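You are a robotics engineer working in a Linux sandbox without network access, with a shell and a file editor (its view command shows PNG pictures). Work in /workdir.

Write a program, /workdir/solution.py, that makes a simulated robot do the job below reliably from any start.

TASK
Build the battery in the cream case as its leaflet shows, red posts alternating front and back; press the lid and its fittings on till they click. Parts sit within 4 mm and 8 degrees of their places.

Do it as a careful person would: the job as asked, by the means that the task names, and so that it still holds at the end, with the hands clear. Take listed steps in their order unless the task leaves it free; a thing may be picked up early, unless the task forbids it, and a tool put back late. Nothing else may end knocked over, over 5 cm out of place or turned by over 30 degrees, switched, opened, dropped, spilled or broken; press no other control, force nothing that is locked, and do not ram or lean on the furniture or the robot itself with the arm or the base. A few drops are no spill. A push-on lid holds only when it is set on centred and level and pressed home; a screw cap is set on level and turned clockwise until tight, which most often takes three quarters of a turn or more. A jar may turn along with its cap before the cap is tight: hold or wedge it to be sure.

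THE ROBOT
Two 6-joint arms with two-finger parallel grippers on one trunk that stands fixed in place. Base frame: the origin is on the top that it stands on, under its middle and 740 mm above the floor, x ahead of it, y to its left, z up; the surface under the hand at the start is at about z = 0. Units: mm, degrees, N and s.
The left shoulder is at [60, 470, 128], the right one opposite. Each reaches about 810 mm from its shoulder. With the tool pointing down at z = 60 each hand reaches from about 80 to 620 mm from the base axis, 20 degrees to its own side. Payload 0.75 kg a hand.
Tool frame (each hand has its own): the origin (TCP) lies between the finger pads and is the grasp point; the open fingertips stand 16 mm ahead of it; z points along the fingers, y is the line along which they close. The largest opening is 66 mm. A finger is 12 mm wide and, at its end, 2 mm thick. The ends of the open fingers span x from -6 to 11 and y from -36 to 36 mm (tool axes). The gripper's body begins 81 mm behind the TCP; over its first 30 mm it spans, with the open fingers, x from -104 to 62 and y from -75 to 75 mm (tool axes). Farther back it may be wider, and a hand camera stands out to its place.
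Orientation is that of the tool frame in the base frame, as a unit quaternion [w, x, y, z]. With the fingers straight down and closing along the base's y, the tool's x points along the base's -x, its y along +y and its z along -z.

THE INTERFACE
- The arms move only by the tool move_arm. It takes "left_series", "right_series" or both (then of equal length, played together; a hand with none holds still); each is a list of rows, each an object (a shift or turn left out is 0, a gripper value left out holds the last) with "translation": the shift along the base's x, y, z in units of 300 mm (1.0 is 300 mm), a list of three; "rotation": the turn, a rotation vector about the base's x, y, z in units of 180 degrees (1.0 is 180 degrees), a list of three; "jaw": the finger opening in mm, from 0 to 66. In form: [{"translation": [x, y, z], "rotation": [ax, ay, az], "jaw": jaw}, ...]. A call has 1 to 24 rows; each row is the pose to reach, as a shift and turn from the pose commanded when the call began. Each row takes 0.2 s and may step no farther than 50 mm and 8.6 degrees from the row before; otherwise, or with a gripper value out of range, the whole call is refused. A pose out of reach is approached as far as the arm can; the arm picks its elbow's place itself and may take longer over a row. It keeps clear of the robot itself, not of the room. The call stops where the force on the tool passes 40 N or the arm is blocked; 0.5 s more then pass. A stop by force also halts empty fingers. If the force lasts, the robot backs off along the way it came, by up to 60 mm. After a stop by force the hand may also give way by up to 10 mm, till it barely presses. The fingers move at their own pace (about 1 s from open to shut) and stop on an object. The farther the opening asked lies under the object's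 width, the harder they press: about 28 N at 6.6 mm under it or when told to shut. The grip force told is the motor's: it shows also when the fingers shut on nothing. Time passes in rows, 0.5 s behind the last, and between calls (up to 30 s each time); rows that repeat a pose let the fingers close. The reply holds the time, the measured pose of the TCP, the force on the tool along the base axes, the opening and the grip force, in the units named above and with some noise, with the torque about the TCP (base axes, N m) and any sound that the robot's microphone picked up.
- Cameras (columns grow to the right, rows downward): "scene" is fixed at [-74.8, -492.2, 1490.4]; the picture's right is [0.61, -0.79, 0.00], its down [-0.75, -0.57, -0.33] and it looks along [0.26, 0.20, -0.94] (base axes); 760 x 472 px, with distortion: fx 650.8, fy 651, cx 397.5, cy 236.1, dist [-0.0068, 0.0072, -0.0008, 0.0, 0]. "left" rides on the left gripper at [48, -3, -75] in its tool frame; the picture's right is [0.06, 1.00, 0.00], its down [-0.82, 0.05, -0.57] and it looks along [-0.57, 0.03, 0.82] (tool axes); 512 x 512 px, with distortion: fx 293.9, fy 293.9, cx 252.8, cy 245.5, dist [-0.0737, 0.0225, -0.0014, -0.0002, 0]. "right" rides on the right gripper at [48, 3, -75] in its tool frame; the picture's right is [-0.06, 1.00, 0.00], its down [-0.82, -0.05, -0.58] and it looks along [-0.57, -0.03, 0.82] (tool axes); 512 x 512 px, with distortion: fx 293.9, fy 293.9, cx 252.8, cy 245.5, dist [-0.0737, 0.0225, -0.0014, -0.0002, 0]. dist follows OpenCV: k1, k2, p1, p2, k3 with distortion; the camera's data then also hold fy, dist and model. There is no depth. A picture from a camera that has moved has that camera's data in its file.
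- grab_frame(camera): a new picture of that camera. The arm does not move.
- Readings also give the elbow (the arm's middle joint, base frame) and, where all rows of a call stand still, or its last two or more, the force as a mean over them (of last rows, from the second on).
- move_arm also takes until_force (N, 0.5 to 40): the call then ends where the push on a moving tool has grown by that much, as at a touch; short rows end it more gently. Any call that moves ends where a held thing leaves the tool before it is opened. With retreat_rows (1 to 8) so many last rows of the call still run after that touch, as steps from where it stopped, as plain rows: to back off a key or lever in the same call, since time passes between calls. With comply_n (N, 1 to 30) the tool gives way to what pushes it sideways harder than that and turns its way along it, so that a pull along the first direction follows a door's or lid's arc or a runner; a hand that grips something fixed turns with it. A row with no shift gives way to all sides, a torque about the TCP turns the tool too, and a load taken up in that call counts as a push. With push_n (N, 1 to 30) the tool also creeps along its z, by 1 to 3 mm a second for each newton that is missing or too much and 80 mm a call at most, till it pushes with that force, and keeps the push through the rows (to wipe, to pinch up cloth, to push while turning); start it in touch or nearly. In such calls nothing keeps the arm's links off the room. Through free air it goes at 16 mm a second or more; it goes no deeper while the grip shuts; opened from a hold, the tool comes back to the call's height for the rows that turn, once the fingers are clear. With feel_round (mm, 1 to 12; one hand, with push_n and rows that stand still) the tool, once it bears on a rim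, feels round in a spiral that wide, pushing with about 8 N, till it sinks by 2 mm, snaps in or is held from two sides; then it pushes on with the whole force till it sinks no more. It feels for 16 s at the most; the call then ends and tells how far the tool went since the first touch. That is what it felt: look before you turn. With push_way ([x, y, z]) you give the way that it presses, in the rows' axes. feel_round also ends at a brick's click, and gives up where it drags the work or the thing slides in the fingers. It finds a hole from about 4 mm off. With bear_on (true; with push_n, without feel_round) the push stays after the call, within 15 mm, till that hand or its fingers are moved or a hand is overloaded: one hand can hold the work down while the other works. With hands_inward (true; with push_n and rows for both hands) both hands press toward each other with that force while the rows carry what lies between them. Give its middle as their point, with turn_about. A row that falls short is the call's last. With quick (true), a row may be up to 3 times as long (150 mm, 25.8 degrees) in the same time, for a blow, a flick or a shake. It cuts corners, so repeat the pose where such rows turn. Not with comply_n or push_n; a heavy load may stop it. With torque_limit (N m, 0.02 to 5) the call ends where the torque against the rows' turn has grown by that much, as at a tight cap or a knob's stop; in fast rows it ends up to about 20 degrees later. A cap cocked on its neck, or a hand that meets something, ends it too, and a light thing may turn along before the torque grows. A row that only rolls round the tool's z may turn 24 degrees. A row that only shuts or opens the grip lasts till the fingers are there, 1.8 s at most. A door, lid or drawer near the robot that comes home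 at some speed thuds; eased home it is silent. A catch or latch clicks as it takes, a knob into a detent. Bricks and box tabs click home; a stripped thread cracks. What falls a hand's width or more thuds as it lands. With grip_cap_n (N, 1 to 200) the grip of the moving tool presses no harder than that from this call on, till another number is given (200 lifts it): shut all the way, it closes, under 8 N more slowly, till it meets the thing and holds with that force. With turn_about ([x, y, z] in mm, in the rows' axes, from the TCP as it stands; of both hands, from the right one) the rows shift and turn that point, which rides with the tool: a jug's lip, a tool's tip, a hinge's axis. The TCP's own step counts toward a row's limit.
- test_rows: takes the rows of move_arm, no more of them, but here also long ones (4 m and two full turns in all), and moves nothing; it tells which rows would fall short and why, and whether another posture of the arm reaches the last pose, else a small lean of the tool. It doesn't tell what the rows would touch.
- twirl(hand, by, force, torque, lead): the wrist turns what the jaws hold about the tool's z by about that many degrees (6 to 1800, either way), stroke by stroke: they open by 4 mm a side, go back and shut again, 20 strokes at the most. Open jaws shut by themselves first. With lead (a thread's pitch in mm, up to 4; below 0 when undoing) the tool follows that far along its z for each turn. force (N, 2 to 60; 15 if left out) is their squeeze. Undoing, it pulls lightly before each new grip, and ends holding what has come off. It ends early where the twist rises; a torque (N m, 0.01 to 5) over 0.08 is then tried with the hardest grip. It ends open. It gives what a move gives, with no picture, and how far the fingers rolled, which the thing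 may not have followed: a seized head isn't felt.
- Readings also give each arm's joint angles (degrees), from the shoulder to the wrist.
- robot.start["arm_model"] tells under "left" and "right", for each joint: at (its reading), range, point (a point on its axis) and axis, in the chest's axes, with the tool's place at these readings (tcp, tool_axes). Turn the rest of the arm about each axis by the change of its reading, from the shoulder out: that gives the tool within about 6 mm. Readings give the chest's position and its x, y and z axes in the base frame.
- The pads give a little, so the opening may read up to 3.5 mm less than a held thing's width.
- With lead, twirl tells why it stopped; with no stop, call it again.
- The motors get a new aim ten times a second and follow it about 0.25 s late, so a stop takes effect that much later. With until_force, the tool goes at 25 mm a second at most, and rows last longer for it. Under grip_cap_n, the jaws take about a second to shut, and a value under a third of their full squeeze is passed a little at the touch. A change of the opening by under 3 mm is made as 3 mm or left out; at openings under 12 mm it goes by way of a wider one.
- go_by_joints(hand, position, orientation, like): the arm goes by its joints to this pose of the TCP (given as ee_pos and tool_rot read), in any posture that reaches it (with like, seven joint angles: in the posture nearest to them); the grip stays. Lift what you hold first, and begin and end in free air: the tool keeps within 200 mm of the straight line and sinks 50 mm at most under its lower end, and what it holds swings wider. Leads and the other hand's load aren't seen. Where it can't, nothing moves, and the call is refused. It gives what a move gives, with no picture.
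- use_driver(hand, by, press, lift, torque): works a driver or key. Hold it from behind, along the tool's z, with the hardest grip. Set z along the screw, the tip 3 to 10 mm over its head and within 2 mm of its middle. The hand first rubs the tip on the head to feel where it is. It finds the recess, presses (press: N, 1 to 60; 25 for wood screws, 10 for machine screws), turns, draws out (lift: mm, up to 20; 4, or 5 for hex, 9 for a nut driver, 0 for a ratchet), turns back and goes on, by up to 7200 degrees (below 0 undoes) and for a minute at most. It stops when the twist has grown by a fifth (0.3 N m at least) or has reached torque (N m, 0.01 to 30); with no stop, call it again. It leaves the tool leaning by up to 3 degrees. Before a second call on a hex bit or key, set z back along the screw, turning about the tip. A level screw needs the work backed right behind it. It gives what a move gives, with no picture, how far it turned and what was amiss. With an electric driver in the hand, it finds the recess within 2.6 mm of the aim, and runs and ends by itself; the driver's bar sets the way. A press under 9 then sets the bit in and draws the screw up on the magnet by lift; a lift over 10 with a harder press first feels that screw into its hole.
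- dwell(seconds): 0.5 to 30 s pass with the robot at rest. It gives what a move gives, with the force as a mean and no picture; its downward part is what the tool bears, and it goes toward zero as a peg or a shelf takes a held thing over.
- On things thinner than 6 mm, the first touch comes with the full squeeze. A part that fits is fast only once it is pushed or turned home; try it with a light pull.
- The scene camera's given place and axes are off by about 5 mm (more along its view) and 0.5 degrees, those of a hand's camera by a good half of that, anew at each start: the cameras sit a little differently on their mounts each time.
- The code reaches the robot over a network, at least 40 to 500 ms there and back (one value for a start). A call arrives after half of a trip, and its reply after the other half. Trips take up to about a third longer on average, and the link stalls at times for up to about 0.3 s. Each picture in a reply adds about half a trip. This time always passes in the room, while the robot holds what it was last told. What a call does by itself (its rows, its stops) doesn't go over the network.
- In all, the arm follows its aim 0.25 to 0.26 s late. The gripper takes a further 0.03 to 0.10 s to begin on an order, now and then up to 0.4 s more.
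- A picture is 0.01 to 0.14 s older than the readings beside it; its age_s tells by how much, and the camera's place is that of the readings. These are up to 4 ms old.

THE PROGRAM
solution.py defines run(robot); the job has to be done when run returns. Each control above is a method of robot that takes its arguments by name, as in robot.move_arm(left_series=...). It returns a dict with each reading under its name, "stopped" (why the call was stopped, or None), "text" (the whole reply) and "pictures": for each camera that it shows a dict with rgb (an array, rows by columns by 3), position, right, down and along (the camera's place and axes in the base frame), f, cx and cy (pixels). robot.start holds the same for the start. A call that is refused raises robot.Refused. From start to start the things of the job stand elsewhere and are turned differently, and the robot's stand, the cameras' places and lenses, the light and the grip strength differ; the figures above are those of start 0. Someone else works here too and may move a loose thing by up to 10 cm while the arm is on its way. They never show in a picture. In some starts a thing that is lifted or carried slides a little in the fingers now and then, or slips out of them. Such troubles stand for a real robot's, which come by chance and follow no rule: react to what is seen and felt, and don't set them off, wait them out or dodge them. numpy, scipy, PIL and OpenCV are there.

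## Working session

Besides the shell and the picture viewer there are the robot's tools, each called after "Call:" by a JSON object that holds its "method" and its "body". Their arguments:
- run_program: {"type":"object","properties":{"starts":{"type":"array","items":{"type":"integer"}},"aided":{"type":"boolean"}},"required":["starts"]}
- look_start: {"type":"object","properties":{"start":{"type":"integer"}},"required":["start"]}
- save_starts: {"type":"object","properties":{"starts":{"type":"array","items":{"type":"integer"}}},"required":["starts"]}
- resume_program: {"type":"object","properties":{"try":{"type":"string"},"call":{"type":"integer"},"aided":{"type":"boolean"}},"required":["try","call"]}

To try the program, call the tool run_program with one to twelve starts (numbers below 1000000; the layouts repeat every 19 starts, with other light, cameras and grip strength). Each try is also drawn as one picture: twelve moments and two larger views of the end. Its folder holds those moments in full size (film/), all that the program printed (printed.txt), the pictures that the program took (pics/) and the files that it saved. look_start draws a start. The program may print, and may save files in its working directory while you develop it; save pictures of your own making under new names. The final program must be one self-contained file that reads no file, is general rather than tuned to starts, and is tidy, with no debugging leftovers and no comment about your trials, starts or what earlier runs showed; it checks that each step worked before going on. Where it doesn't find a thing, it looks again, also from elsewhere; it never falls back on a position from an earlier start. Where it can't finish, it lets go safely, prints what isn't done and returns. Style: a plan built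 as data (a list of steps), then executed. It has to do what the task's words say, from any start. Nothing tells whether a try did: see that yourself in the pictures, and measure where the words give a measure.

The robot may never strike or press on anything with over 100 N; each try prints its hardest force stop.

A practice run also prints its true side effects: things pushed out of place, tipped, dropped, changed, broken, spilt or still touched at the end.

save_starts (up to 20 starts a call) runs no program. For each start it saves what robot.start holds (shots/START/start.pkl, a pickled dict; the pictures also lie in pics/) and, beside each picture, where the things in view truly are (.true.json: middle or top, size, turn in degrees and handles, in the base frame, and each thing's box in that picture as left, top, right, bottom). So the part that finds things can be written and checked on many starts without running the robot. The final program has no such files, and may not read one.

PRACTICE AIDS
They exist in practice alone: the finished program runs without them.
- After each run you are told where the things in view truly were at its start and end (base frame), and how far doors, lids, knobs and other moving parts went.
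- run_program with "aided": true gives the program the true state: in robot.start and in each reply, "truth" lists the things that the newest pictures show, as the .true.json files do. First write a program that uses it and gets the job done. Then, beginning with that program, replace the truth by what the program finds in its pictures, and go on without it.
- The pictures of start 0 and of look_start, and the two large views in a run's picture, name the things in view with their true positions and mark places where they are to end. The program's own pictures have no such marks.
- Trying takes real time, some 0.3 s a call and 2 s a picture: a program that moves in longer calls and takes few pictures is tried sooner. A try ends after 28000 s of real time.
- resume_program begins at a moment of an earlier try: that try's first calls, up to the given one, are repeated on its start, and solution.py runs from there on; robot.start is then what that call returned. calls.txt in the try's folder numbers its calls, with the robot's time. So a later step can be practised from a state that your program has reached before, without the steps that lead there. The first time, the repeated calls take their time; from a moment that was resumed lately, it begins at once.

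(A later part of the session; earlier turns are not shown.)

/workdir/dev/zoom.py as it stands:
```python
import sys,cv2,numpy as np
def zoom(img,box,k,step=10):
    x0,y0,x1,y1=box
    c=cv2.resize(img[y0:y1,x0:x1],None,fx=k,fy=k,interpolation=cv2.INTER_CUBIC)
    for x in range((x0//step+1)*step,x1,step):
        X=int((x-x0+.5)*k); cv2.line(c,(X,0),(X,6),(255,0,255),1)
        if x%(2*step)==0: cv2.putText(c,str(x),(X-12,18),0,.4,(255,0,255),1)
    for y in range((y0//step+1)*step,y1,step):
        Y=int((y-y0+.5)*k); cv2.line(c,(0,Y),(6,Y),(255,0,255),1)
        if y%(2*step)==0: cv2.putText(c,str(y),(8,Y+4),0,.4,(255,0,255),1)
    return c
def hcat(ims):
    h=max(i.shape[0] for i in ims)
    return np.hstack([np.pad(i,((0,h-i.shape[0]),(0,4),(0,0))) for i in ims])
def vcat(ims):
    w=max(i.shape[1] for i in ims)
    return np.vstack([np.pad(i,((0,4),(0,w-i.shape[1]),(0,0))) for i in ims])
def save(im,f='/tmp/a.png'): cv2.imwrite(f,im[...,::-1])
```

```bash
cd /workdir/dev; cat parts/p6a*.py parts/p8*.py
```

```text
# ---------------------------------------------------------------- finding things in pictures

def level_grid(x0, x1, y0, y1, z, cell):
    """Points of a level plane; rows run along y, columns along x."""
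    x, y = np.meshgrid(np.arange(x0, x1 - .01, cell), np.arange(y0, y1 - .01, cell))
    return np.stack([x, y, 0 * x + z], -1).astype(np.float32)


def rim_template(yaw, scale, cell):
    half = int(104 / cell)
    grid = level_grid(-half * cell, (half + 1) * cell, -half * cell, (half + 1) * cell, 0, cell)
    x, y, _ = np.moveaxis(grid @ rz(np.radians(yaw)), -1, 0) / scale
    across = np.minimum(abs(abs(x)[..., None] - (0, 28, 56, 84)).min(2), abs(abs(y) - 39.5))
    outside = np.maximum(abs(x) - 84, abs(y) - 39.5).clip(0)
    lines = np.exp(-.5 * (np.maximum(across, outside) / 3) ** 2)
    near = outside < 8
    lines = (lines - lines[near].mean()) * near
    return (lines / abs(lines).sum()).astype(np.float32)


def find_case(view, cell=2.5):
    """The open case in one picture, by the bright lines of its rim; either end may be taken for +."""
    x, y, _ = view.on_level([(253, 140)], 92)[0]
    grid = level_grid(x - 260, x + 260, y - 260, y + 260, 92, cell)
    pixels = view.pixels(grid)
    white = np.log(sample(cv2.GaussianBlur(view.rgb.min(2), (0, 0), .8), pixels) + 20)
    ridges = cv2.morphologyEx(white, cv2.MORPH_TOPHAT, cv2.getStructuringElement(cv2.MORPH_ELLIPSE, (5, 5)))
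    ridges = (ridges / (ridges + .15) * view.shows(pixels)).astype(np.float32)
    peaks = []
    for yaw in range(0, 180, 4):
        for scale in (.95, 1, 1.05):
            match = cv2.filter2D(ridges, -1, rim_template(yaw, scale, cell), borderType=cv2.BORDER_CONSTANT)
            peaks.append((match.max(), match.argmax(), yaw, scale))
    best, tried = Fit(np.eye(4), None, 0, 0), []
    doubt = carried(spread((2.5, 2.5, 6), (3, 3, 1.5)), place(z=92))
    for _, index, yaw, scale in sorted(peaks, reverse=True):
        rim = view.T[:3, 3] + (grid.reshape(-1, 3)[index] - view.T[:3, 3]) / scale
        if best.score > .7 or len(tried) == 4:
            break
        if all(np.linalg.norm(rim - other) > 14 for other in tried):
            tried.append(rim)
            fit = locate([view], KINDS['case'].shape, place(*rim - (0, 0, 92), yaw), doubt, good=.72)
            for fit in [fit] + [refine([view], KINDS['case'].shape, fit.T @ place(x), doubt) for x in (-28, 28)]:
                best = fit if fit.evidence > best.evidence and fit.count > 150 else best
    return best


def sight_case(view, guess):
    """The open case near a guess or anywhere else in the picture. A fit that is off by one cell also looks fair.
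    Edges are judged loosely, as thin walls look thicker from afar."""
    shape, doubt = KINDS['case'].shape, carried(spread(3, 1.2), place(z=92))

    def best_near(T, *rivals):
        fits = [refine([view], shape, T @ place(x), doubt, widths=(3, 2, 2)) for x in (0, -28, 28)]
        return max(*fits, *rivals, key=lambda fit: (fit.score - .6) * fit.count)

    fit = best_near(locate([view], shape, guess, doubt, good=.7, searches=1).T)
    if fit.score < .84:
        fit = best_near(find_case(view).T, fit)
    return fit if fit.T[:3, 0] @ guess[:3, 0] > 0 else Fit(fit.T @ place(yaw=180), fit.covariance, fit.score, fit.count)


def label_side(views, T):
    """Above 0 where the case's blue label and red + are on the side -y of T, below 0 where they are on the other."""
    def patch(xs, zs):
        return np.array([(x, -40.8, z) for x in xs for z in zs])
    patches = patch(range(-40, 41, 5), (24, 30, 36, 57)), patch((-76, -62), (60, 74)), patch(range(-40, 41, 10), (64, 84))
    evidence = 0
    for way, face in ((1, T), (-1, T @ place(yaw=180))):
        found = []
        for view in views:
            eye, pixels = apply(inv(face), view.T[:3, 3]), [view.pixels(apply(face, points)) for points in patches]
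            if -eye[1] - 41 > .2 * np.linalg.norm(eye) and view.shows(np.vstack(pixels)).all():
                label, plus, plain = (np.log(sample(view.rgb, at) + 10).mean(0) for at in pixels)
                found.append((label - plain) @ BLUE + (plus - plain) @ RED)
        if found:
            evidence += way * (max(found) - .18)
    return evidence


# Each colour as its lead in green and in blue over the mat's, in logarithms of the camera's values.
SHADES = {'mat': [(0, 0)], 'wood': [(-.05, -.5), (-.03, -.25)], 'cream': [(-.04, -.045)], 'lead': [(-.065, .055)], 'dark': [],
          'red': [(-.46, -.72), (-.3, -.42)], 'yellow': [(.3, -.85), (.17, -.55)], 'blue': [(-.11, .62), (-.1, .42)],
          'green': [(.3, .13), (.19, .08)]}
COLOURS = list(SHADES)


def chroma(view):
    logs = np.log(cv2.GaussianBlur(view.rgb.astype(np.float32), (0, 0), 1.) + 4)
    return logs @ np.float32([GREEN, BLUE, BRIGHT * .577]).T


def mat_colour(views):
    """The commonest colour of the bench, in the pictures of one camera."""
    grid, found = level_grid(100, 500, -560, 400, 0, 8).reshape(-1, 3), []
    for view in views:
        pixels = view.pixels(grid)
        found.append(sample(chroma(view), pixels)[view.shows(pixels), :2])
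    counts, green, blue = np.histogram2d(*np.vstack(found).T, bins=120, range=((-.3, .3), (-.3, .3)))
    i, j = np.unravel_index(cv2.GaussianBlur(counts, (0, 0), 2).argmax(), counts.shape)
    return np.array([green[i], blue[j]]) + .0025


def colour_labels(view, mat):
    """The index in COLOURS of each pixel; one more than the last where the fingers are."""
    values = chroma(view) - np.float32([*mat, 0])
    shades = [(index, shade) for index, name in enumerate(COLOURS) for shade in SHADES[name]]
    nearest = np.argmin([(values[..., 0] - g) ** 2 + (values[..., 1] - b) ** 2 for _, (g, b) in shades], 0)
    labels = np.uint8([index for index, _ in shades])[nearest]
    light = values[..., 2]
    usual = np.percentile(light[view.masked == 0], 65)
    labels[(light < usual - 1.25) & np.isin(labels, [COLOURS.index(name) for name in ('mat', 'cream', 'lead')])] = COLOURS.index('dark')
    labels[view.masked > 0] = len(COLOURS)
    return labels


def red_share(view, mat, T):
    """How much of the collar that is to be red on a pack at T is red in the picture."""
    collar = [(6 * np.cos(a), 6 * np.sin(a) - POST_Y, 86) for a in np.arange(0, 6.2, .4)]
    return sample(np.uint8(colour_labels(view, mat) == COLOURS.index('red')), view.pixels(apply(T, collar))).mean()


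class Chart:
    """For each cell of the space over a floor, how many pictures show which colour along a ray through it.
    A cell within a part shows that part's colour from everywhere; one through which the mat is seen is empty."""

    CELL, LAYER = 2., 6.

    def __init__(self, views, mats, x0=-40, x1=640, y0=-760, y1=420, level=0):
        self.views, self.level, self.origin = views, level, np.array([x0, y0, self.LAYER / 2])
        blocks = level_grid(x0 + 1.5 * self.CELL, x1, y0 + 1.5 * self.CELL, y1, level, 4 * self.CELL)
        self.votes = np.zeros((19, 4 * blocks.shape[0], 4 * blocks.shape[1], len(COLOURS)), np.uint8)
        self.floor = level_grid(x0, x0 + self.CELL * self.votes.shape[2], y0, y0 + self.CELL * self.votes.shape[1], level, self.CELL)
        one_hot = np.eye(len(COLOURS) + 1, len(COLOURS), dtype=np.uint8)
        for view in views:
            if view.labels is None:
                view.labels = colour_labels(view, mats[view.hand])
            near = np.linalg.norm(blocks - view.T[:3, 3], axis=2) < 540
            left, top, wide, high = cv2.boundingRect(near.astype(np.uint8))
            window = blocks[top:top + high, left:left + wide]
            for layer, votes in enumerate(self.votes if wide else ()):
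                pixels = view.pixels(window + (0, 0, (layer + .5) * self.LAYER)).clip(-500, 1000).astype(np.float32)
                seen = cv2.remap(view.labels, cv2.resize(pixels, None, fx=4, fy=4), None, cv2.INTER_NEAREST, borderValue=len(COLOURS))
                votes[4 * top:4 * (top + high), 4 * left:4 * (left + wide)] += one_hot.take(seen, 0)

    def count(self, colours, layers=slice(None)):
        return sum(self.votes[layers, ..., COLOURS.index(name)] for name in colours)

    def share(self, colours):
        """How surely each cell is filled with one of these colours, from 0 to 1."""
        pro, ground, total = (self.count(names).astype(np.float32) for names in (colours, ('mat', 'wood'), COLOURS))
        return pro / (.7 * pro + 1.2 * ground + .3 * total + .4)

    def cells(self, x, y, z):
        return tuple(np.round((value - origin) / step).astype(int).clip(0, size - 1) for value, origin, step, size
                     in zip((z, y, x), self.origin[::-1], (self.LAYER, self.CELL, self.CELL), self.votes.shape))

    def covered(self, things, margin, height=10):
        """The floor's cells over which, at a height, these things lie within a margin."""
        mask = np.zeros(self.floor.shape[:2], bool)
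        for shape, T, span in things:
            near = np.linalg.norm(self.floor - T[:3, 3], axis=2) < span + margin
            mask[near] |= shape.distance(apply(inv(T), self.floor[near] + (0, 0, height))) < margin
        return mask

    def strays(self, free):
        """Small things of any colour that stand on the free floor, as obstacles."""
        found = []
        for share, layer in itertools.product(map(self.share, (METAL, ['red'], ['cream'], ['yellow'])), (2, 4)):
            radius = cv2.distanceTransform(cv2.medianBlur(np.uint8((share[layer] > .8) & free), 3), cv2.DIST_L2, 5) * self.CELL
            while radius.max() > 7:
                cell, shape = np.unravel_index(radius.argmax(), radius.shape), Shape()
                shape.cylinder(0, 0, radius[cell] - 2.5, 0, (layer + 1) * self.LAYER)
                found.append((shape, pose(p=self.floor[cell]), radius[cell] + 30))
                radius[np.linalg.norm(self.floor - self.floor[cell], axis=2) < radius[cell]] = 0
        return found

    def candidates(self, kind, rests, free):
        """The poses on the free floor, best first, in which a part would fill cells of its colours, with others around."""
        share, red = self.share(kind.colours) * free, self.share(('red',))
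        return heapq.merge(*(self.places(kind, rest, free, share, red) for rest in rests), key=lambda option: -option[0])

    def places(self, kind, rest, free, share, red):
        rng, span = np.random.default_rng(0), np.abs(apply(rest, kind.points)).max(0) + 14
        points = rng.uniform(-1, 1, (9000, 3)) * span
        points[:, 2] = (abs(points[:, 2]) // self.LAYER + .5) * self.LAYER
        points = points[(points[:, 2] > rest[2, 3] * (rest[2, 2] > .9)) & (points[:, 2] < 112)]
        depth = kind.shape.distance(apply(inv(rest), points))
        inside, around = points[(depth < -1) & (depth > -9)], points[(depth > 3) & (depth < 11)]

        def merit(spots, samples):
            def mean(volume, points):
                c, s = np.cos(np.radians(spots[:, 2:])), np.sin(np.radians(spots[:, 2:]))
                x, y, z = points.T
                return volume[self.cells(spots[:, :1] + c * x - s * y, spots[:, 1:2] + s * x + c * y, z)].mean(1)
            mark = 0 if kind.mark is None else .4 * (mean(red, apply(rest, kind.mark + np.outer((-5, 0, 5), (1, 0, 0)))) - .5)
            return mean(share, inside[:samples]) - mean(share, around[:samples]) + mark

        stride = 1 + int(span[:2].max() / 45)
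        layer = share[self.cells(0, 0, apply(rest, kind.middle)[2])[0]]
        rows, columns = np.nonzero(((layer > .45) & (cv2.blur(layer, (int(span[:2].max() * 1.2),) * 2) < layer - .12))[::stride, ::stride])
        seeds = np.c_[columns, rows] * stride * self.CELL + self.origin[:2]
        period = 1 if kind.round and rest[2, 2] ** 2 > .9 else 360 // len(kind.turns) if rest[2, 2] > .9 else 360
        yaws = np.arange(0, period, 9)
        scores = np.array([merit(np.c_[seeds, np.full(len(seeds), yaw)], 60) for yaw in yaws])
        while True:
            scores[:, ~free[rows * stride, columns * stride]] = -1
            if not scores.size or scores.max() < .2:
                return
            turn, seed = np.unravel_index(scores.argmax(), scores.shape)
            first = spot = np.r_[seeds[seed], yaws[turn]]
            for scatter in (1, 1, .5, .25):
                spots = spot + rng.standard_normal((120, 3)) * scatter * (2 * stride, 2 * stride, 8 * (period > 1))
                values = merit(spots, 400)
                spot = spots[np.argsort(-values)[:5]].mean(0)
            yield values.max(), place(spot[0], spot[1], self.level, spot[2]) @ rest
            for x, y, yaw in (first, spot):
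                alike = abs((yaws - yaw + period / 2) % period - period / 2) < 30
                scores[np.ix_(alike, np.hypot(*(seeds - (x, y)).T) < .55 * span[:2].min())] = -1

    def best_views(self, kind, T, count=6, within=1500):
        """The nearest pictures that hold most of a part."""
        points = apply(T, kind.points[::3])
        ranks = [np.linalg.norm(view.T[:3, 3] - points.mean(0)) / (view.shows(view.pixels(points)).mean() + .01) ** 2 for view in self.views]
        return [self.views[i] for i in np.argsort(ranks)[:count][::-1] if ranks[i] < within]


# ---------------------------------------------------------------- looking round

SIGHT = np.array([-np.sin(.19), 0, np.cos(.19)])  # in the tool's frame, the middle of the view past the fingers


class Scout(Hands):
    """Finds the case, calibrates the arms on it and finds the loose parts."""

    def __init__(self, bench):
        super().__init__(bench)
        self.mats, self.rounds = {}, 0

    def viewpoint(self, arm, point, distance, R):
        """The tool's pose, with the axes R, from which its camera has a point in the clear; None where it is unsafe."""
        T = pose(R, point - R @ (distance * SIGHT + arm.model.eye[:3, 3]))
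        if strain(arm, T) < 1.2 and apply(T, OPEN_HAND[:, :3])[:, 2].min() > self.bench.ceiling() + 4:
            if room(OPEN_HAND, T, self.bench.fixtures).min() > 19:
                return T
        return None

    def looks(self, arm, poses):
        """A picture from each of these poses to which there is a free way."""
        for T in poses:
            try:
                self.travel(arm, T, 66)
            except Trouble:
                self.rise(arm)
            else:
                yield arm.look()

    def survey_poses(self, arm, near=None):
        """Poses that show an arm's half of the bench, or what is near a point, in rows that fan out from its
        shoulder. The rows lie otherwise in each round."""
        poses, azimuths = [], range(-18, 110, 20) if arm.hand == 'right' else range(-30, -100, -22)
        for i, azimuth in enumerate(np.array(azimuths) + (7 * self.rounds + 10) % 20 - 10):
            for radius, lean in ((215, -24), (290, -6), (375, 2), (450, 14), (520, 28))[::(-1) ** i]:
                x, y, _ = SHOULDER[arm.hand] + rz(np.radians(azimuth)) @ (radius, 0, 0)
                T = pose(pointing(azimuth, lean), (x, y, max(self.bench.ceiling() + 20, 225)))
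                if strain(arm, T) < 2 and room(OPEN_HAND, T, self.bench.fixtures).min() > 19:
                    if near is None or np.linalg.norm((apply(T, (0, 0, 200)) - near)[:2]) < 210:
                        poses.append(T)
        return poses

    def seek_case(self):
        """Looks over the middle of the bench, then everywhere, till a picture shows the open case."""
        arm, case = self.bench.right, self.bench.case
        elsewhere = sorted(self.survey_poses(arm), key=lambda T: abs(T[1, 3] + 200) + abs(T[0, 3] - 230))
        for view in self.looks(arm, [pose(pointing(55, -4), (235, -215, 290))] + elsewhere):
            fit = find_case(view)
            if fit.score > .68:
                return self.bench.put(case, place(*apply(fit.T, (0, 0, 92))[:2], 0, yaw_of(fit.T)))
        raise Trouble('the case is not to be seen')

    def telling_poses(self, arm, distances, count):
        """The poses from which the case tells most about an arm's errors, in a short round."""
        options, T, yaws = [], self.bench.case.T, range(-165 + 11 * self.rounds % 30, 180, 30)
        for yaw, lean, roll, distance in itertools.product(yaws, (-18, 0, 20, 40, 55), (-22, 0, 22), distances):
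            tool = self.viewpoint(arm, apply(T, (0, 0, 92)), distance, pointing(yaw, lean) @ rx(np.radians(roll)))
            if tool is not None:
                J = np.c_[arm.model.sensitivity(arm.model.joints(tool), T), -np.eye(6)[:, [0, 1, 5]]]
                options.append((tool, J, spread(.3 * (distance / 200) ** 2, .15 * distance / 200)))
        covariance, chosen = np.diag(np.r_[np.zeros(42), 25, 25, .01]), []
        covariance[:42, :42] = arm.model.covariance
        while options and len(chosen) < count:
            tool, J, noise = options.pop(int(np.argmax([np.linalg.slogdet(J @ covariance @ J.T + noise)[1] - np.linalg.slogdet(noise)[1]
                                                        for _, J, noise in options])))
            covariance = covariance - covariance @ J.T @ np.linalg.solve(J @ covariance @ J.T + noise, J @ covariance)
            chosen.append(tool)
        tour, q = [], arm.q
        while chosen:
            tour.append(chosen.pop(int(np.argmin([abs(arm.model.joints(tool) - q).max() for tool in chosen]))))
            q = arm.model.joints(tour[-1])
        return tour

    def calibrate(self, arm, doubt, distances, count):
        """Fits an arm's errors to many views of the case, and gives those views; none where they disagree."""
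        case, guess, sightings, views, agreed = self.bench.case, self.bench.case.T, {}, [], set()
        arm.model.forget()
        prior = arm.model.errors, arm.model.covariance

        def sight(view):
            view.T = arm.model.tool(view.q) @ arm.model.eye
            fit = sight_case(view, case.T)
            if fit.score < .6 or fit.count < 100:
                return agreed
            fit = refine([view], case.shape, fit.T, carried(spread(20, 10), place(z=92)), widths=(1.5, 1, 1))
            seen = inv(view.T) @ fit.T
            sightings[view] = view.q, seen, .3 * fit.covariance + carried(spread(.2, .05), inv(seen))
            case.T, misfits = arm.model.solve(prior, sightings.values(), guess, doubt)
            note('  sighting', round(fit.score, 2), misfits.round(0))
            return {view for view, misfit in zip(sightings, misfits) if misfit < 150}

        for view in self.looks(arm, self.telling_poses(arm, distances, count)):
            views.append(view)
            agreed = sight(view)
            if len(views) > 5 and agreed.isdisjoint(views[-4:]):
                break
        for view in views:
            if view not in agreed:
                agreed = sight(view)
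        if len(agreed) < max(.65 * count - self.rounds / 2, count / 2):
            arm.model.forget()
            self.rounds += 1
            return []
        return views

    def case_stayed(self):
        """Whether the case is where it was; if not, it is found anew."""
        before = self.bench.case.T
        self.seek_case()
        return min(np.linalg.norm(apply(inv(before) @ self.bench.case.T @ place(yaw=turn), (80, 0, 0)) - (80, 0, 0)) for turn in (0, 180)) < 3

    def read_label(self, views):
        """Turns the case's frame so that its label is at the front, if need be after a look at both long sides."""
        arm, case = self.bench.right, self.bench.case
        for side in (-1, 1):
            if abs(label_side(views, case.T)) < .3:
                face, outward = apply(case.T, (0, 41 * side, 55)), side * case.T[:3, 1]
                tools = [self.viewpoint(arm, face, distance, pointing(yaw, lean))
                         for yaw in range(-180, 180, 20) for lean in (-30, -15, 0, 15, 30) for distance in (250, 320)]
                tools = sorted((T for T in tools if T is not None), key=lambda T: outward @ T[:3, :3] @ SIGHT)
                views = views + list(self.looks(arm, tools[:4:3]))
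        note('label', label_side(views, case.T))
        if label_side(views, case.T) < 0:
            case.T = case.T @ place(yaw=180)

    def prepare(self):
        left, right = self.bench.left, self.bench.right
        for arm in (left, right):
            arm.anchor(HOME[arm.hand])
        views = {}
        for _ in range(4):
            if not views.get(right):
                self.seek_case()
                views[right] = self.calibrate(right, spread((30, 30, .01), (.01, .01, 15)), (190, 250), 12)
            if views[right]:
                views[left] = self.calibrate(left, spread(.05, .02), (250, 320, 400, 480), 10)
                views[left] += self.looks(left, self.survey_poses(left) if views[left] else ())
                if not self.case_stayed():
                    views[right] = views[left] = []
                if views[left]:
                    break
        else:
            raise Trouble('the arms could not be calibrated on the case')
        views = views[right] + views[left] + list(self.looks(right, self.survey_poses(right)))
        for view in views:
            model = (left if view.hand == 'left' else right).model
            view.T = model.tool(view.q) @ model.eye
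        self.mats = {hand: mat_colour([view for view in views if view.hand == hand]) for hand in SHOULDER}
        self.read_label(views)
        self.take_stock(views, True)

    def look_round(self, near=None):
        """Takes stock anew near a point, or of the whole bench."""
        self.rounds += 1
        bench, on_case = self.bench, not self.bench.case.lost and (near is None or self.bench.is_by_case(near, 60))
        arms = [bench.left] * bool(near is None or near[1] > 0) + [bench.right]
        views = [view for arm in arms for view in self.looks(arm, self.survey_poses(arm, near))]
        if on_case:
            views += self.looks(bench.right, self.telling_poses(bench.right, (220, 260, 300), 8))
        self.take_stock(views, near is None, on_case)

    def find_lost(self, wanted=KINDS):
        """Looks for what is lost: where it last was, then all over the bench. A small part may lie under
        another; it is not sought till it is wanted."""
        def sought():
            return [part for part in self.bench.missing() if part.kind in wanted or not KINDS[part.kind].small]
        for part in sought():
            if part.lost and part.T is not None:
                self.look_round(part.T[:3, 3])
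        for _ in range(2):
            if sought():
                self.look_round()

    def take_stock(self, views, whole, on_case=False):
        """Checks the loose parts that these pictures show, and looks in them for those that are lost."""
        bench, chart = self.bench, Chart(views, self.mats)
        if whole:
            bench.measure(chart)
        for part in bench.known():
            showing = chart.best_views(KINDS[part.kind], part.T, within=520)
            if part.on is None and len(showing) > 2:
                if part is bench.case:
                    bench.put(part, bench.judge(part, part.T, showing, 2)[0])
                fit = bench.fit(part, part.T, showing, 2)
                if bench.likeness(part, fit.T, showing) > .42:
                    bench.put(part, fit.T)
                elif fit.count > 140:
                    note('stock: lost', part.kind, fit.score, fit.count)
                    bench.lose(part)
        tops = [(*bench.case.middle[:2], 115 if bench.lid.on else 92)] if on_case else []
        tops += [(*lid.middle[:2], 27) for lid in bench.loose('lid') if on_case and whole and not lid.lost]
        floors = [chart] + [Chart(views, self.mats, x - 140, x + 140, y - 140, y + 140, z) for x, y, z in tops]
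        finds = [find for floor in floors for fallen in (False, True) for name in KINDS if bench.missing(name)
                 for find in self.find(floor, name, fallen)]
        for _, name, T in sorted(finds, key=lambda find: -find[0]):
            bench.claim(name, T)
        if whole:
            bench.measure(chart)
        bench.note_strays(chart)

    def find(self, chart, name, fallen):
        """Looks where the chart and the pictures' edges agree on a lost part of this kind. Plain finds are noted
        at once; doubtful ones are given with their merit, to be weighed against each other."""
        bench, kind = self.bench, KINDS[name]
        free = ~chart.covered(bench.obstacles(), 2) & (chart.floor[..., 0] > -10) & (chart.floor[..., 1] < bench.tape + 150 * (name == 'pack'))
        rests = [shifted(rest, z=lift) for rest in (kind.falls if fallen else [UPRIGHT]) for lift in ((0, 12) if chart.level else (0,))]
        options = chart.candidates(kind, rests, free)
        for filled, T in itertools.islice(options, 2 * len(bench.missing(name)) + 14 + 8 * kind.small + 16 * bool(chart.level)):
            part, views = bench.missing(name)[0], chart.best_views(kind, T)
            if name == 'case' and T[:3, 0] @ part.T[:3, 0] < 0:
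                T = T @ place(yaw=180)
            if views and not bench.is_taken(name, T):
                T, likeness = bench.judge(part, T, views, 6)
                merit = likeness + .35 * filled
                note('   find', name, round(filled, 2), round(merit - .35 * filled, 2), tw(T))
                if merit - .08 * fallen > .84 and bench.claim(name, T):
                    free &= ~chart.covered([part.solid], 2)
                    if not bench.missing(name):
                        return
                elif merit > .69:
                    yield merit - .08 * fallen, name, T
```

```bash
cd /workdir/dev; cat wrap.py; cat build.py; cat lab.py | head -80
```

```text
"""dev wrapper: records, checkpoints"""
import lab,pickle,time,traceback,os,numpy as np
from lab import Rec,note,tw
def instrument():
    S={}
    import signal
    def boom(*a): raise Exception('cpu guard')
    try: signal.signal(signal.SIGPROF,boom); signal.setitimer(signal.ITIMER_PROF,1200)
    except Exception as e: note('no timer',e)
    look=lab.Arm.look; vf=open('views.pkl','wb')
    def look2(self,margin=4):
        v=look(self,margin); F=S.get('F')
        parts=[(p.kind,p.T,p.lost,p.on is not None,p is F.held) for p in F.bench.parts] if F else []
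        if F and F.held: parts=[(k,F.plan.arm.tool@F.in_hand if h else T,l,o,h) for k,T,l,o,h in parts]
        pickle.dump((Rec.now.n,self.hand,v.T,self.model.eye,self.width,margin,parts),vf); vf.flush(); return v
    lab.Arm.look=look2
    init=lab.Fitter.__init__
    def init2(self,b): init(self,b); S['F']=self
    lab.Fitter.__init__=init2
    co=lab.Fitter.carry_out
    def co2(self,step,*a,**k):
        i=lab.PLAN.index(step); S['F']=self
        pickle.dump((Rec.now.n,self),open('ck%02d.pkl'%i,'wb'))
        note('STEP',i,step.name,'cpu %.0f'%time.process_time()); return co(self,step,*a,**k)
    lab.Fitter.carry_out=co2
    return S
def run(robot):
    rb=Rec(robot); S=instrument()
    try: lab.run(rb)
    except Exception: note(traceback.format_exc()); print(traceback.format_exc()[-600:])
    note('END cpu %.0f'%time.process_time())
    if 'F' in S: pickle.dump((rb.n,S['F']),open('ckend.pkl','wb'))
    robot.grab_frame(camera='scene')
def resume(robot,run,i,last=99):
    rb=Rec(robot); S=instrument(); n,F=pickle.load(open('/workdir/runs/%s/ck%02d.pkl'%(run,i),'rb')); rb.n=n; S['F']=F
    F.bench.left.robot=F.bench.right.robot=rb; F.bench.left.haste=F.bench.right.haste=1.
    F.bench.__dict__.setdefault("strays",[])
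    try:
        for step in lab.PLAN[i:last+1]: F.carry_out(step)
    except Exception: note(traceback.format_exc()); print(traceback.format_exc()[-600:])
    note('END cpu %.0f'%time.process_time()); pickle.dump((rb.n,F),open('ckend.pkl','wb')); robot.grab_frame(camera='scene')
def drops(robot,kinds=('link','pillar','eye','strip','red cap','black cap','lid')):
    """lets go of each kind once, on purpose, to practise the recovery"""
    todo=list(kinds); rng=np.random.default_rng(int(abs(robot.start['right_ee_pos'][0])*10))
    rise=lab.Hands.rise; pick=lab.Hands.pick; S={'on':False}
    def pick2(self,part,plan):
        S['on']=part.kind in todo and lab.tilt_of(part.T)<10 and len(part.tried)==0
        try: return pick(self,part,plan)
        finally: S['on']=False
    def rise2(self,arm,straight=35):
        if S['on'] and self.held:
            S['on']=False; todo.remove(self.held.kind); h=rng.uniform(45,130); note('DROP',self.held.kind,round(h))
            up=lab.shifted(arm.tool,z=35); arm.follow(arm.straight(arm.tool,up,15)+arm.straight(up,self.raised(arm,up,up[2,3]+h-35)))
            w=arm.width; arm.follow(arm.straight(arm.tool,self.raised(arm,lab.shifted(arm.tool,*rng.uniform(-25,25,2)),arm.tool[2,3]+70),20),66); arm.jaws(0); self.check_held()
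        return rise(self,arm,straight)
    co=lab.Fitter.carry_out
    def co2(self,step):
        try: return co(self,step)
        except lab.Trouble as e:
            note('TROUBLE GAVE UP',step.name,e)
            if step.kind in ('pack','lid'): raise
            if self.held: self.put_back()
            P=self.bench.loose(step.kind); self.bench.parts.remove(max(P,key=lambda p:(p.lost,len(p.tried))))
    lab.Hands.pick=pick2; lab.Hands.rise=rise2; lab.Fitter.carry_out=co2; Rec.calls=3000; Rec.wall=6000
    run(robot)
def probe(robot,run,i,fn):
    rb=Rec(robot); S=instrument(); n,F=pickle.load(open('/workdir/runs/%s/ck%02d.pkl'%(run,i),'rb')); rb.n=n; S['F']=F
    F.bench.left.robot=F.bench.right.robot=rb; F.bench.left.haste=F.bench.right.haste=1.
    try: fn(F)
    except Exception: note(traceback.format_exc()); print(traceback.format_exc()[-600:])
    note('END'); robot.grab_frame(camera='scene')
def over(robot,steps,last=99,start=None):
    """lets go of the part of each of these steps once, over the case"""
    todo=list(steps); rng=np.random.default_rng(int(abs(robot.start['right_ee_pos'][0])*10)+len(steps)); bring=lab.Fitter.bring; travel=lab.Hands.travel; S={'on':False}
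    def bring2(self,arm,step,again):
        S['on']=lab.PLAN.index(step) in todo; S['i']=lab.PLAN.index(step)
        try: return bring(self,arm,step,again)
        finally: S['on']=False
    def travel2(self,arm,T,jaw=None):
        if not S['on'] or not self.bench.is_by_case(T[:3,3],5): return travel(self,arm,T,jaw)
        S['on']=False; todo.remove(S['i']); follow=arm.follow
        def follow2(path,jaw=None,free=True):
            del arm.follow
            k=rng.choice([i for i,q in enumerate(path) if self.bench.is_by_case(arm.model.tool(q)[:3,3],12)]); j=max(k-1,0); note('DROP',self.held.kind,k,len(path))
            if j: follow(path[:j])
            follow(path[j:k+1],min(arm.width+12,66)); arm.send([arm.aim]*2); arm.jaws(0); return False
        arm.follow=follow2
        return travel(self,arm,T,jaw)
    co=lab.Fitter.carry_out
    def co2(self,step):
        if lab.PLAN.index(step)>last: raise lab.Trouble('enough')
        return co(self,step)
    lab.Fitter.bring=bring2; lab.Hands.travel=travel2; lab.Fitter.carry_out=co2; Rec.calls=2200; Rec.wall=5000
    resume(robot,*start) if start else run(robot)
def both(robot,steps,kinds):
    global run
    real=run; run=lambda robot:None
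    over(robot,steps); run=real; drops(robot,kinds)
def bypost(robot,run,i):
    """regrips a pack by one post on purpose, to practise setting it down so"""
    rise=lab.Hands.rise; S={'on':True}
    def rise2(self,arm,straight=35):
        if S['on'] and self.held:
            S['on']=False; arm.jaws(45); d=lab.apply(self.held.T,(0,22,96))-lab.apply(arm.tool,lab.PADS); T=lab.shifted(arm.tool,*d)
            arm.line(lab.shifted(arm.tool,z=d[2])); arm.line(T); arm.settle(T,lab.PADS); arm.jaws(0); arm.line(lab.shifted(T,-20,20,50)); note('BYPOST',arm.width); arm.look()
        return rise(self,arm,straight)
    lab.Hands.rise=rise2; resume(robot,run,i,i)
"""build.py [dev]: writes /workdir/solution.py (final form), or the dev wrapper"""
import sys,glob,re,ast
if len(sys.argv)>1 and sys.argv[1]=='dev':
    open('/workdir/solution.py','w').write("import sys\nsys.path.insert(0,'/workdir/dev')\nimport wrap\ndef run(robot):\n    "+(sys.argv[2] if len(sys.argv)>2 else 'wrap.run(robot)')+"\n"); sys.exit()
src=''.join(open(f).read() for f in sorted(glob.glob('/workdir/dev/parts/p*.py')))
out=[l for l in src.split('\n') if not re.match(r'\s*note\(',l) and not l.rstrip().endswith('#dev')]
src='\n'.join(out).replace('f1 = ','')
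ast.parse(src); assert not re.search(r'(?<![.\w])note\(',src.replace('def note(','')) and 'tw(' not in src
open('/workdir/final.py','w').write(src)
if len(sys.argv)==1: open('/workdir/solution.py','w').write(src)
print(len(out),'lines')
import subprocess; subprocess.run([sys.executable,'/workdir/dev/lint.py'])
import os,sys; os.environ['OPENBLAS_NUM_THREADS']='1'
sys.path.insert(0,'/workdir/dev')
import glob as _g, pickle, time
for _f in sorted(_g.glob('/workdir/dev/parts/p*.py')): exec(compile(open(_f).read(),_f,'exec'))
np.set_printoptions(precision=2,suppress=True,linewidth=170)
from rec import Rec,load
from zoom import *
def known(arm,s):
    c,W=pickle.load(open('/workdir/dev/g5.pkl','rb'))[s,arm.hand]; arm.model.adopt(c.x.copy()); return W
def draw(view,items,k=2,pad=15,crop=True,others=()):
    O=[outline(view,sh,T,[o for o in list(items)+list(others) if o[1] is not T]) for sh,T in items]; uv=np.vstack([o[1] for o in O])
    rgb=view.rgb.clip(0,255).astype(np.uint8)
    if len(uv)==0: return rgb
    lo=np.maximum(uv.min(0)-pad,0).astype(int) if crop else np.zeros(2,int); hi=np.minimum(uv.max(0)+pad,view.size).astype(int) if crop else view.size
    im=cv2.resize(rgb[lo[1]:hi[1],lo[0]:hi[0]],None,fx=k,fy=k,interpolation=cv2.INTER_CUBIC)
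    for P,uv,n,hue in O:
        if len(P)==0: continue
        off,w=nearest_steps(view,uv,n,hue,1)
        for u,o,ww in zip(uv,off,w):
            p=((u-lo+.5)*k-.5)*16; cv2.circle(im,(int(p[0]),int(p[1])),16,(0,255,0) if ww>0 and abs(o)<1 else (255,0,255),-1,cv2.LINE_AA,4)
    return im
def tw(T): v=untwist(T); return np.r_[v[:3],np.degrees(v[3:])]
def logviews(path,s,h='right'):
    L=load(path); m=Calibration(h,L[0][2]); c,W=pickle.load(open('/workdir/dev/g5.pkl','rb'))[s,h]; m.adopt(c.x); out=[]; last=L[0][2]
    for n,k,r in L:
        if 'time' in r: last=r
        if n=='grab_frame' and k['camera']==h:
            p=r['pictures'][h]; q=backward(h,camera_pose(p)@inv(m.mount)); v=View(p,m.tool(q)@m.eye); v.mask_fingers(m.eye,last[h+'_width'],4); v.q=q; v.tool=m.tool(q); v.truth=r.get('truth'); out.append(v)
    return out,W,m
_nf=[None]
def note(*a):
    if _nf[0] is None: _nf[0]=open("notes.txt" if "runs" in os.getcwd() else "/tmp/notes.txt","w")
    print(*(['%4d %4.0f'%(Rec.now.n,Rec.now.last['time'])] if Rec.now else []),*a,file=_nf[0],flush=True)
```

```bash
cd /workdir/runs; for d in 0[4-6]*_start*; do s=${d##*start}; l=$((s%19)); if [ $l = 15 -o $l = 11 ] && [ -f $d/notes.txt ]; then echo "== $d L$l"; awk '/STEP 6 /{exit} /  tow|  relay|  push|TROUBLE/{print}' $d/notes.txt | cut -c1-200; fi; done
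```

```text
== 042_start87 L11
== 042_start91 L15
 249  323   relay pack [476.24 -40.67  -0.12   0.21  -0.06 -20.81] right 23 160 [ 104. -120.    0.    0.    0.  -30.]
 313  413   relay pack [307.77 139.81  18.41 -53.01 -68.78 -80.05] left 58 180 [152.   8.   0.   0.   0.  60.]
 384  515   relay pack [556.71  87.03   0.17  -0.02  -0.1  111.22] left 23 140 [168. -56.   0.   0.   0. -60.]
== 043_start87 L11
 158  216   relay pack [ 99.32  48.92   3.8   -4.42  -6.19 107.45] left 23 170 [168. -24.   0.   0.   0. 150.]
 210  278   relay pack [231.49 128.23   7.81  -0.02   0.09  90.9 ] left 58 180 [136. -24.   0.   0.   0. 150.]
 268  343   relay pack [459.63  24.47  -0.28   0.04  -0.05 106.3 ] left 58 150 [184. -24.   0.   0.   0. 120.]
 321  410   relay pack [439.09 141.28  -0.17   0.22  -0.18  40.84] left 23 180 [152. -24.   0.   0.   0. 120.]
 377  479   relay pack [209.63 237.47  11.24 -56.97  65.97  65.88] left 58 180 [ 136.  -24.    0.   -0.   -0. -150.]
== 045_start106 L11
 159  260   relay pack [ 99.08  48.99   3.86  -4.16  -6.51 107.72] left 23 170 [168. -24.   0.   0.   0. 150.]
 212  338   relay pack [231.24 127.5    7.87  -0.     0.15  91.38] left 58 180 [136. -24.   0.   0.   0. 150.]
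 266  417   relay pack [459.33  24.16  -0.12   0.03  -0.16 106.16] left 58 150 [184. -24.   0.   0.   0. 120.]
 329  508   relay pack [438.29 140.41  -0.14   0.27  -0.13  40.93] left 23 180 [152. -24.   0.   0.   0. 120.]
 388  597   relay pack [208.29 236.79  11.29 -57.31  67.63  65.79] left 58 180 [ 136.  -24.    0.   -0.   -0. -150.]
== 045_start110 L15
 226  313   relay pack [475.51 -41.2    0.17   0.17  -0.01 -20.79] right 23 160 [ 136. -104.    0.    0.    0.  -30.]
 289  401   relay pack [306.22 139.84  17.99 -53.6  -66.34 -78.18] left 58 180 [152.   8.   0.   0.   0.  60.]
 363  508   relay pack [556.04  87.13   1.84  -0.13  -0.18 111.37] left 23 140 [168. -56.   0.   0.   0. -60.]
== 048_start125 L11
 160  221   relay pack [ 99.55  48.58   4.24  -4.21  -6.6  107.95] left 23 170 [168. -24.   0.   0.   0. 150.]
 214  290   relay pack [232.01 127.68   8.37   0.1   -0.09  91.27] left 58 180 [136.  -8.   0.   0.   0. 150.]
 269  360   relay pack [459.89  23.94  -0.24   0.01  -0.07 106.31] left 58 150 [200. -24.   0.   0.   0. 120.]
 328  437   relay pack [439.18 140.53   0.03   0.29  -0.22  40.62] left 23 180 [152. -24.   0.   0.   0. 120.]
 387  514   relay pack [209.97 236.31  11.51 -57.95  66.44  64.94] left 58 180 [ 136.   -8.    0.   -0.   -0. -150.]
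== 048_start129 L15
 242  446   relay pack [475.83 -41.09  -0.24   0.1    0.03 -20.78] right 23 160 [ 104. -120.    0.    0.    0.  -30.]
 299  547   relay pack [307.22 139.58  18.69 -52.59 -68.73 -79.8 ] left 58 180 [152.   8.   0.   0.   0.  60.]
 370  674   relay pack [556.42  86.79  -0.26   0.11  -0.12 111.57] left 58 150 [136.   8.   0.   0.   0.   0.]
== 049_start125 L11
 153  211   relay pack [ 99.68  48.79   4.19  -4.57  -6.57 107.66] left 23 170 [168. -24.   0.   0.   0. 150.]
 209  282   relay pack [231.54 127.54   8.32   0.07  -0.02  91.18] left 58 180 [136.  -8.   0.   0.   0. 150.]
 262  349   relay pack [459.47  24.09  -0.14   0.03  -0.09 106.39] left 58 150 [200. -24.   0.   0.   0. 120.]
 323  428   relay pack [438.62 140.21  -0.14   0.21  -0.16  40.57] left 23 180 [152. -24.   0.   0.   0. 120.]
 381  504   relay pack [208.88 236.72  11.49 -56.87  65.85  65.3 ] left 58 180 [ 136.   -8.    0.   -0.   -0. -150.]
 410  543 TROUBLE pack in cell 6 the pack is not where it was
 533  555   tow [ 145.58    2.51   11.53   99.95   41.45 -103.  ] right 8 105 155 [ 202.44  -29.47   13.5   101.39   41.13 -101.39]
 559  612   relay pack [ 196.19  -27.09   12.29   99.26   41.52 -100.94] right 58 170 [ 392. -264.    0.    0.    0.    0.]
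== 053_start144 L11
 139  178 TROUBLE pack in cell 1 the pack slipped out of the fingers
 206  288   relay pack [ 99.44  46.31   3.36  -4.82  -4.93 107.06] left 23 170 [200. -24.   0.   0.   0. 150.]
 224  309 TROUBLE pack in cell 3 the pack slipped out of the fingers
 237  325   relay pack [235.92 131.25   6.23   0.03   0.02  89.94] left 58 180 [ 136.   -8.    0.   -0.   -0. -150.]
 300  415   relay pack [462.01  25.2   -0.21  -0.26  -0.01 106.46] left 58 150 [136. -72.   0.   0.   0.  60.]
 339  444   relay pack [440.6  142.82  -0.27  -0.06   0.08  40.98] left 23 170 [200. -24.   0.   0.   0.   0.]
 358  468 TROUBLE pack in cell 5 something is in the way of the pack
 360  472 TROUBLE pack in cell 5 the pack has slid in the fingers
 366  482 TROUBLE pack in cell 5 something is in the way of the pack
 367  484 TROUBLE pack in cell 5 the pack slipped out of the fingers
 419  539   relay pack [209.95 240.04  11.47 -55.48  65.1   66.57] left 58 180 [ 136.   -8.    0.   -0.   -0. -150.]
 488  621   relay pack [72.92 86.07 11.05 -1.1  75.1   0.35] left 58 160 [168. -24.   0.   0.   0.  30.]
 559  712   relay pack [419.37 172.9   -0.17   0.21   0.    29.72] left 23 180 [168. -24.   0.   0.   0.  60.]
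== 056_start182 L11
 160  200   relay pack [ 99.31  49.34   4.22  -4.48  -6.55 107.8 ] left 23 170 [200. -24.   0.   0.   0. 150.]
 226  277   relay pack [231.35 128.05   8.15  -0.03   0.15  91.26] left 58 180 [ 136.   -8.    0.   -0.   -0. -150.]
 286  348   relay pack [459.6   25.    -0.23   0.05  -0.17 106.46] left 58 150 [168. -24.   0.   0.   0.  90.]
 348  423   relay pack [438.65 141.35  -0.17   0.22  -0.13  40.79] left 23 180 [152. -24.   0.   0.   0.  30.]
 410  501   relay pack [208.61 237.26  11.13 -57.01  67.    65.49] left 58 180 [ 136.   -8.    0.   -0.   -0. -150.]
== 056_start186 L15
 232  334   relay pack [475.75 -41.16   0.16   0.16  -0.09 -20.79] right 23 160 [  88. -152.    0.    0.    0.   30.]
 290  406   relay pack [304.66 138.84  18.66 -53.77 -68.03 -80.43] left 58 180 [152.   8.   0.   0.   0.  60.]
 366  521   relay pack [556.1   87.04   1.78  -0.15  -0.21 111.46] left 23 140 [168. -56.   0.   0.   0. -30.]
 388  554 TROUBLE pack in cell 6 the left hand is stuck
 392  563 TROUBLE pack in cell 6 no free way for the left arm
 404  587   relay pack [556.51  85.54   1.97   0.22  -0.2  111.81] left 23 130 [168. -24.   0.   0.   0. -60.]
 419  608 TROUBLE pack in cell 6 the left hand is stuck
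 422  615 TROUBLE pack in cell 6 no free way for the left arm
 425  622 TROUBLE pack in cell 6 no free way for the left arm
 428  628 TROUBLE pack in cell 6 no free way for the left arm
 433  642 TROUBLE pack in cell 6 the left hand is stuck
 438  653 TROUBLE pack in cell 6 the left hand is stuck
 443  664 TROUBLE pack in cell 6 the left hand is stuck
 448  678 TROUBLE pack in cell 6 the left hand is stuck
 455  693 TROUBLE pack in cell 6 no free way for the left arm
 466  711   relay pack [554.02  84.77   3.51   0.17  -0.08 111.41] left 23 140 [168. -24.   0.   0.   0. -60.]
 483  736 TROUBLE pack in cell 6 the left hand is stuck
== 057_start186 L15
 366  521   relay pack [556.1   87.04   1.78  -0.15  -0.21 111.46] left 23 140 [168. -56.   0.   0.   0. -30.]
== 058_start186 L15
 366  521   relay pack [556.1   87.04   1.78  -0.15  -0.21 111.46] left 23 140 [168. -56.   0.   0.   0. -30.]
== 059_start186 L15
 366  521   relay pack [556.1   87.04   1.78  -0.15  -0.21 111.46] left 23 140 [168. -56.   0.   0.   0. -30.]
== 060_start186 L15
 235  340   relay pack [475.68 -41.24   0.04   0.12  -0.02 -20.82] right 23 160 [  88. -152.    0.    0.    0.   30.]
 292  413   relay pack [306.69 139.45  18.24 -52.89 -67.82 -79.3 ] left 58 180 [ 152.    8.    0.   -0.   -0. -120.]
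 360  509   relay pack [556.19  87.09   1.37  -0.12  -0.17 111.4 ] left 23 140 [168. -56.   0.   0.   0. -30.]
== 060_start205 L15
 225  282   relay pack [475.68 -40.62  -0.19   0.15  -0.09 -20.68] right 23 160 [  88. -152.    0.    0.    0.   30.]
 283  348   relay pack [306.55 139.55  18.14 -53.11 -67.73 -79.42] left 58 180 [152.   8.   0.   0.   0.  60.]
 351  442   relay pack [556.22  87.8    1.67  -0.06  -0.2  111.32] left 23 140 [168. -56.   0.   0.   0. -30.]
== 060_start224 L15
 228  284   relay pack [475.58 -40.35  -0.25   0.06  -0.06 -20.63] right 23 160 [  88. -152.    0.    0.    0.   30.]
 292  354   relay pack [304.02 140.32  17.5  -53.59 -67.69 -80.26] left 58 180 [152.   8.   0.   0.   0.  60.]
 362  447   relay pack [555.79  87.71  -0.27  -0.06  -0.03 111.66] left 23 140 [168. -56.   0.   0.   0. -30.]
== 060_start243 L15
 236  371   relay pack [475.42 -40.86  -0.19   0.17  -0.02 -20.73] right 23 160 [  88. -152.    0.    0.    0.   30.]
 297  456   relay pack [304.06 139.14  18.64 -53.91 -67.58 -80.31] left 58 180 [ 152.    8.    0.   -0.   -0. -120.]
 369  567   relay pack [555.78  87.22   2.1   -0.3   -0.13 111.39] left 23 140 [168. -56.   0.   0.   0. -30.]
== 061_start201 L11
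 159  212   relay pack [ 99.49  48.96   3.79  -4.14  -6.35 107.82] left 23 170 [200. -24.   0.   0.   0. 150.]
 226  294   relay pack [231.98 127.87   8.09  -0.03  -0.02  91.03] left 58 180 [ 136.  -24.    0.   -0.   -0. -150.]
 296  385   relay pack [459.83  24.32  -0.25   0.07  -0.13 106.35] left 58 150 [184. -24.   0.   0.   0.  30.]
 355  462   relay pack [438.91 140.76  -0.1    0.21  -0.14  40.73] left 23 180 [152. -24.   0.   0.   0.  30.]
 416  540   relay pack [209.99 236.9   11.69 -57.63  65.24  65.01] left 58 180 [ 136.  -24.    0.   -0.   -0. -150.]
```

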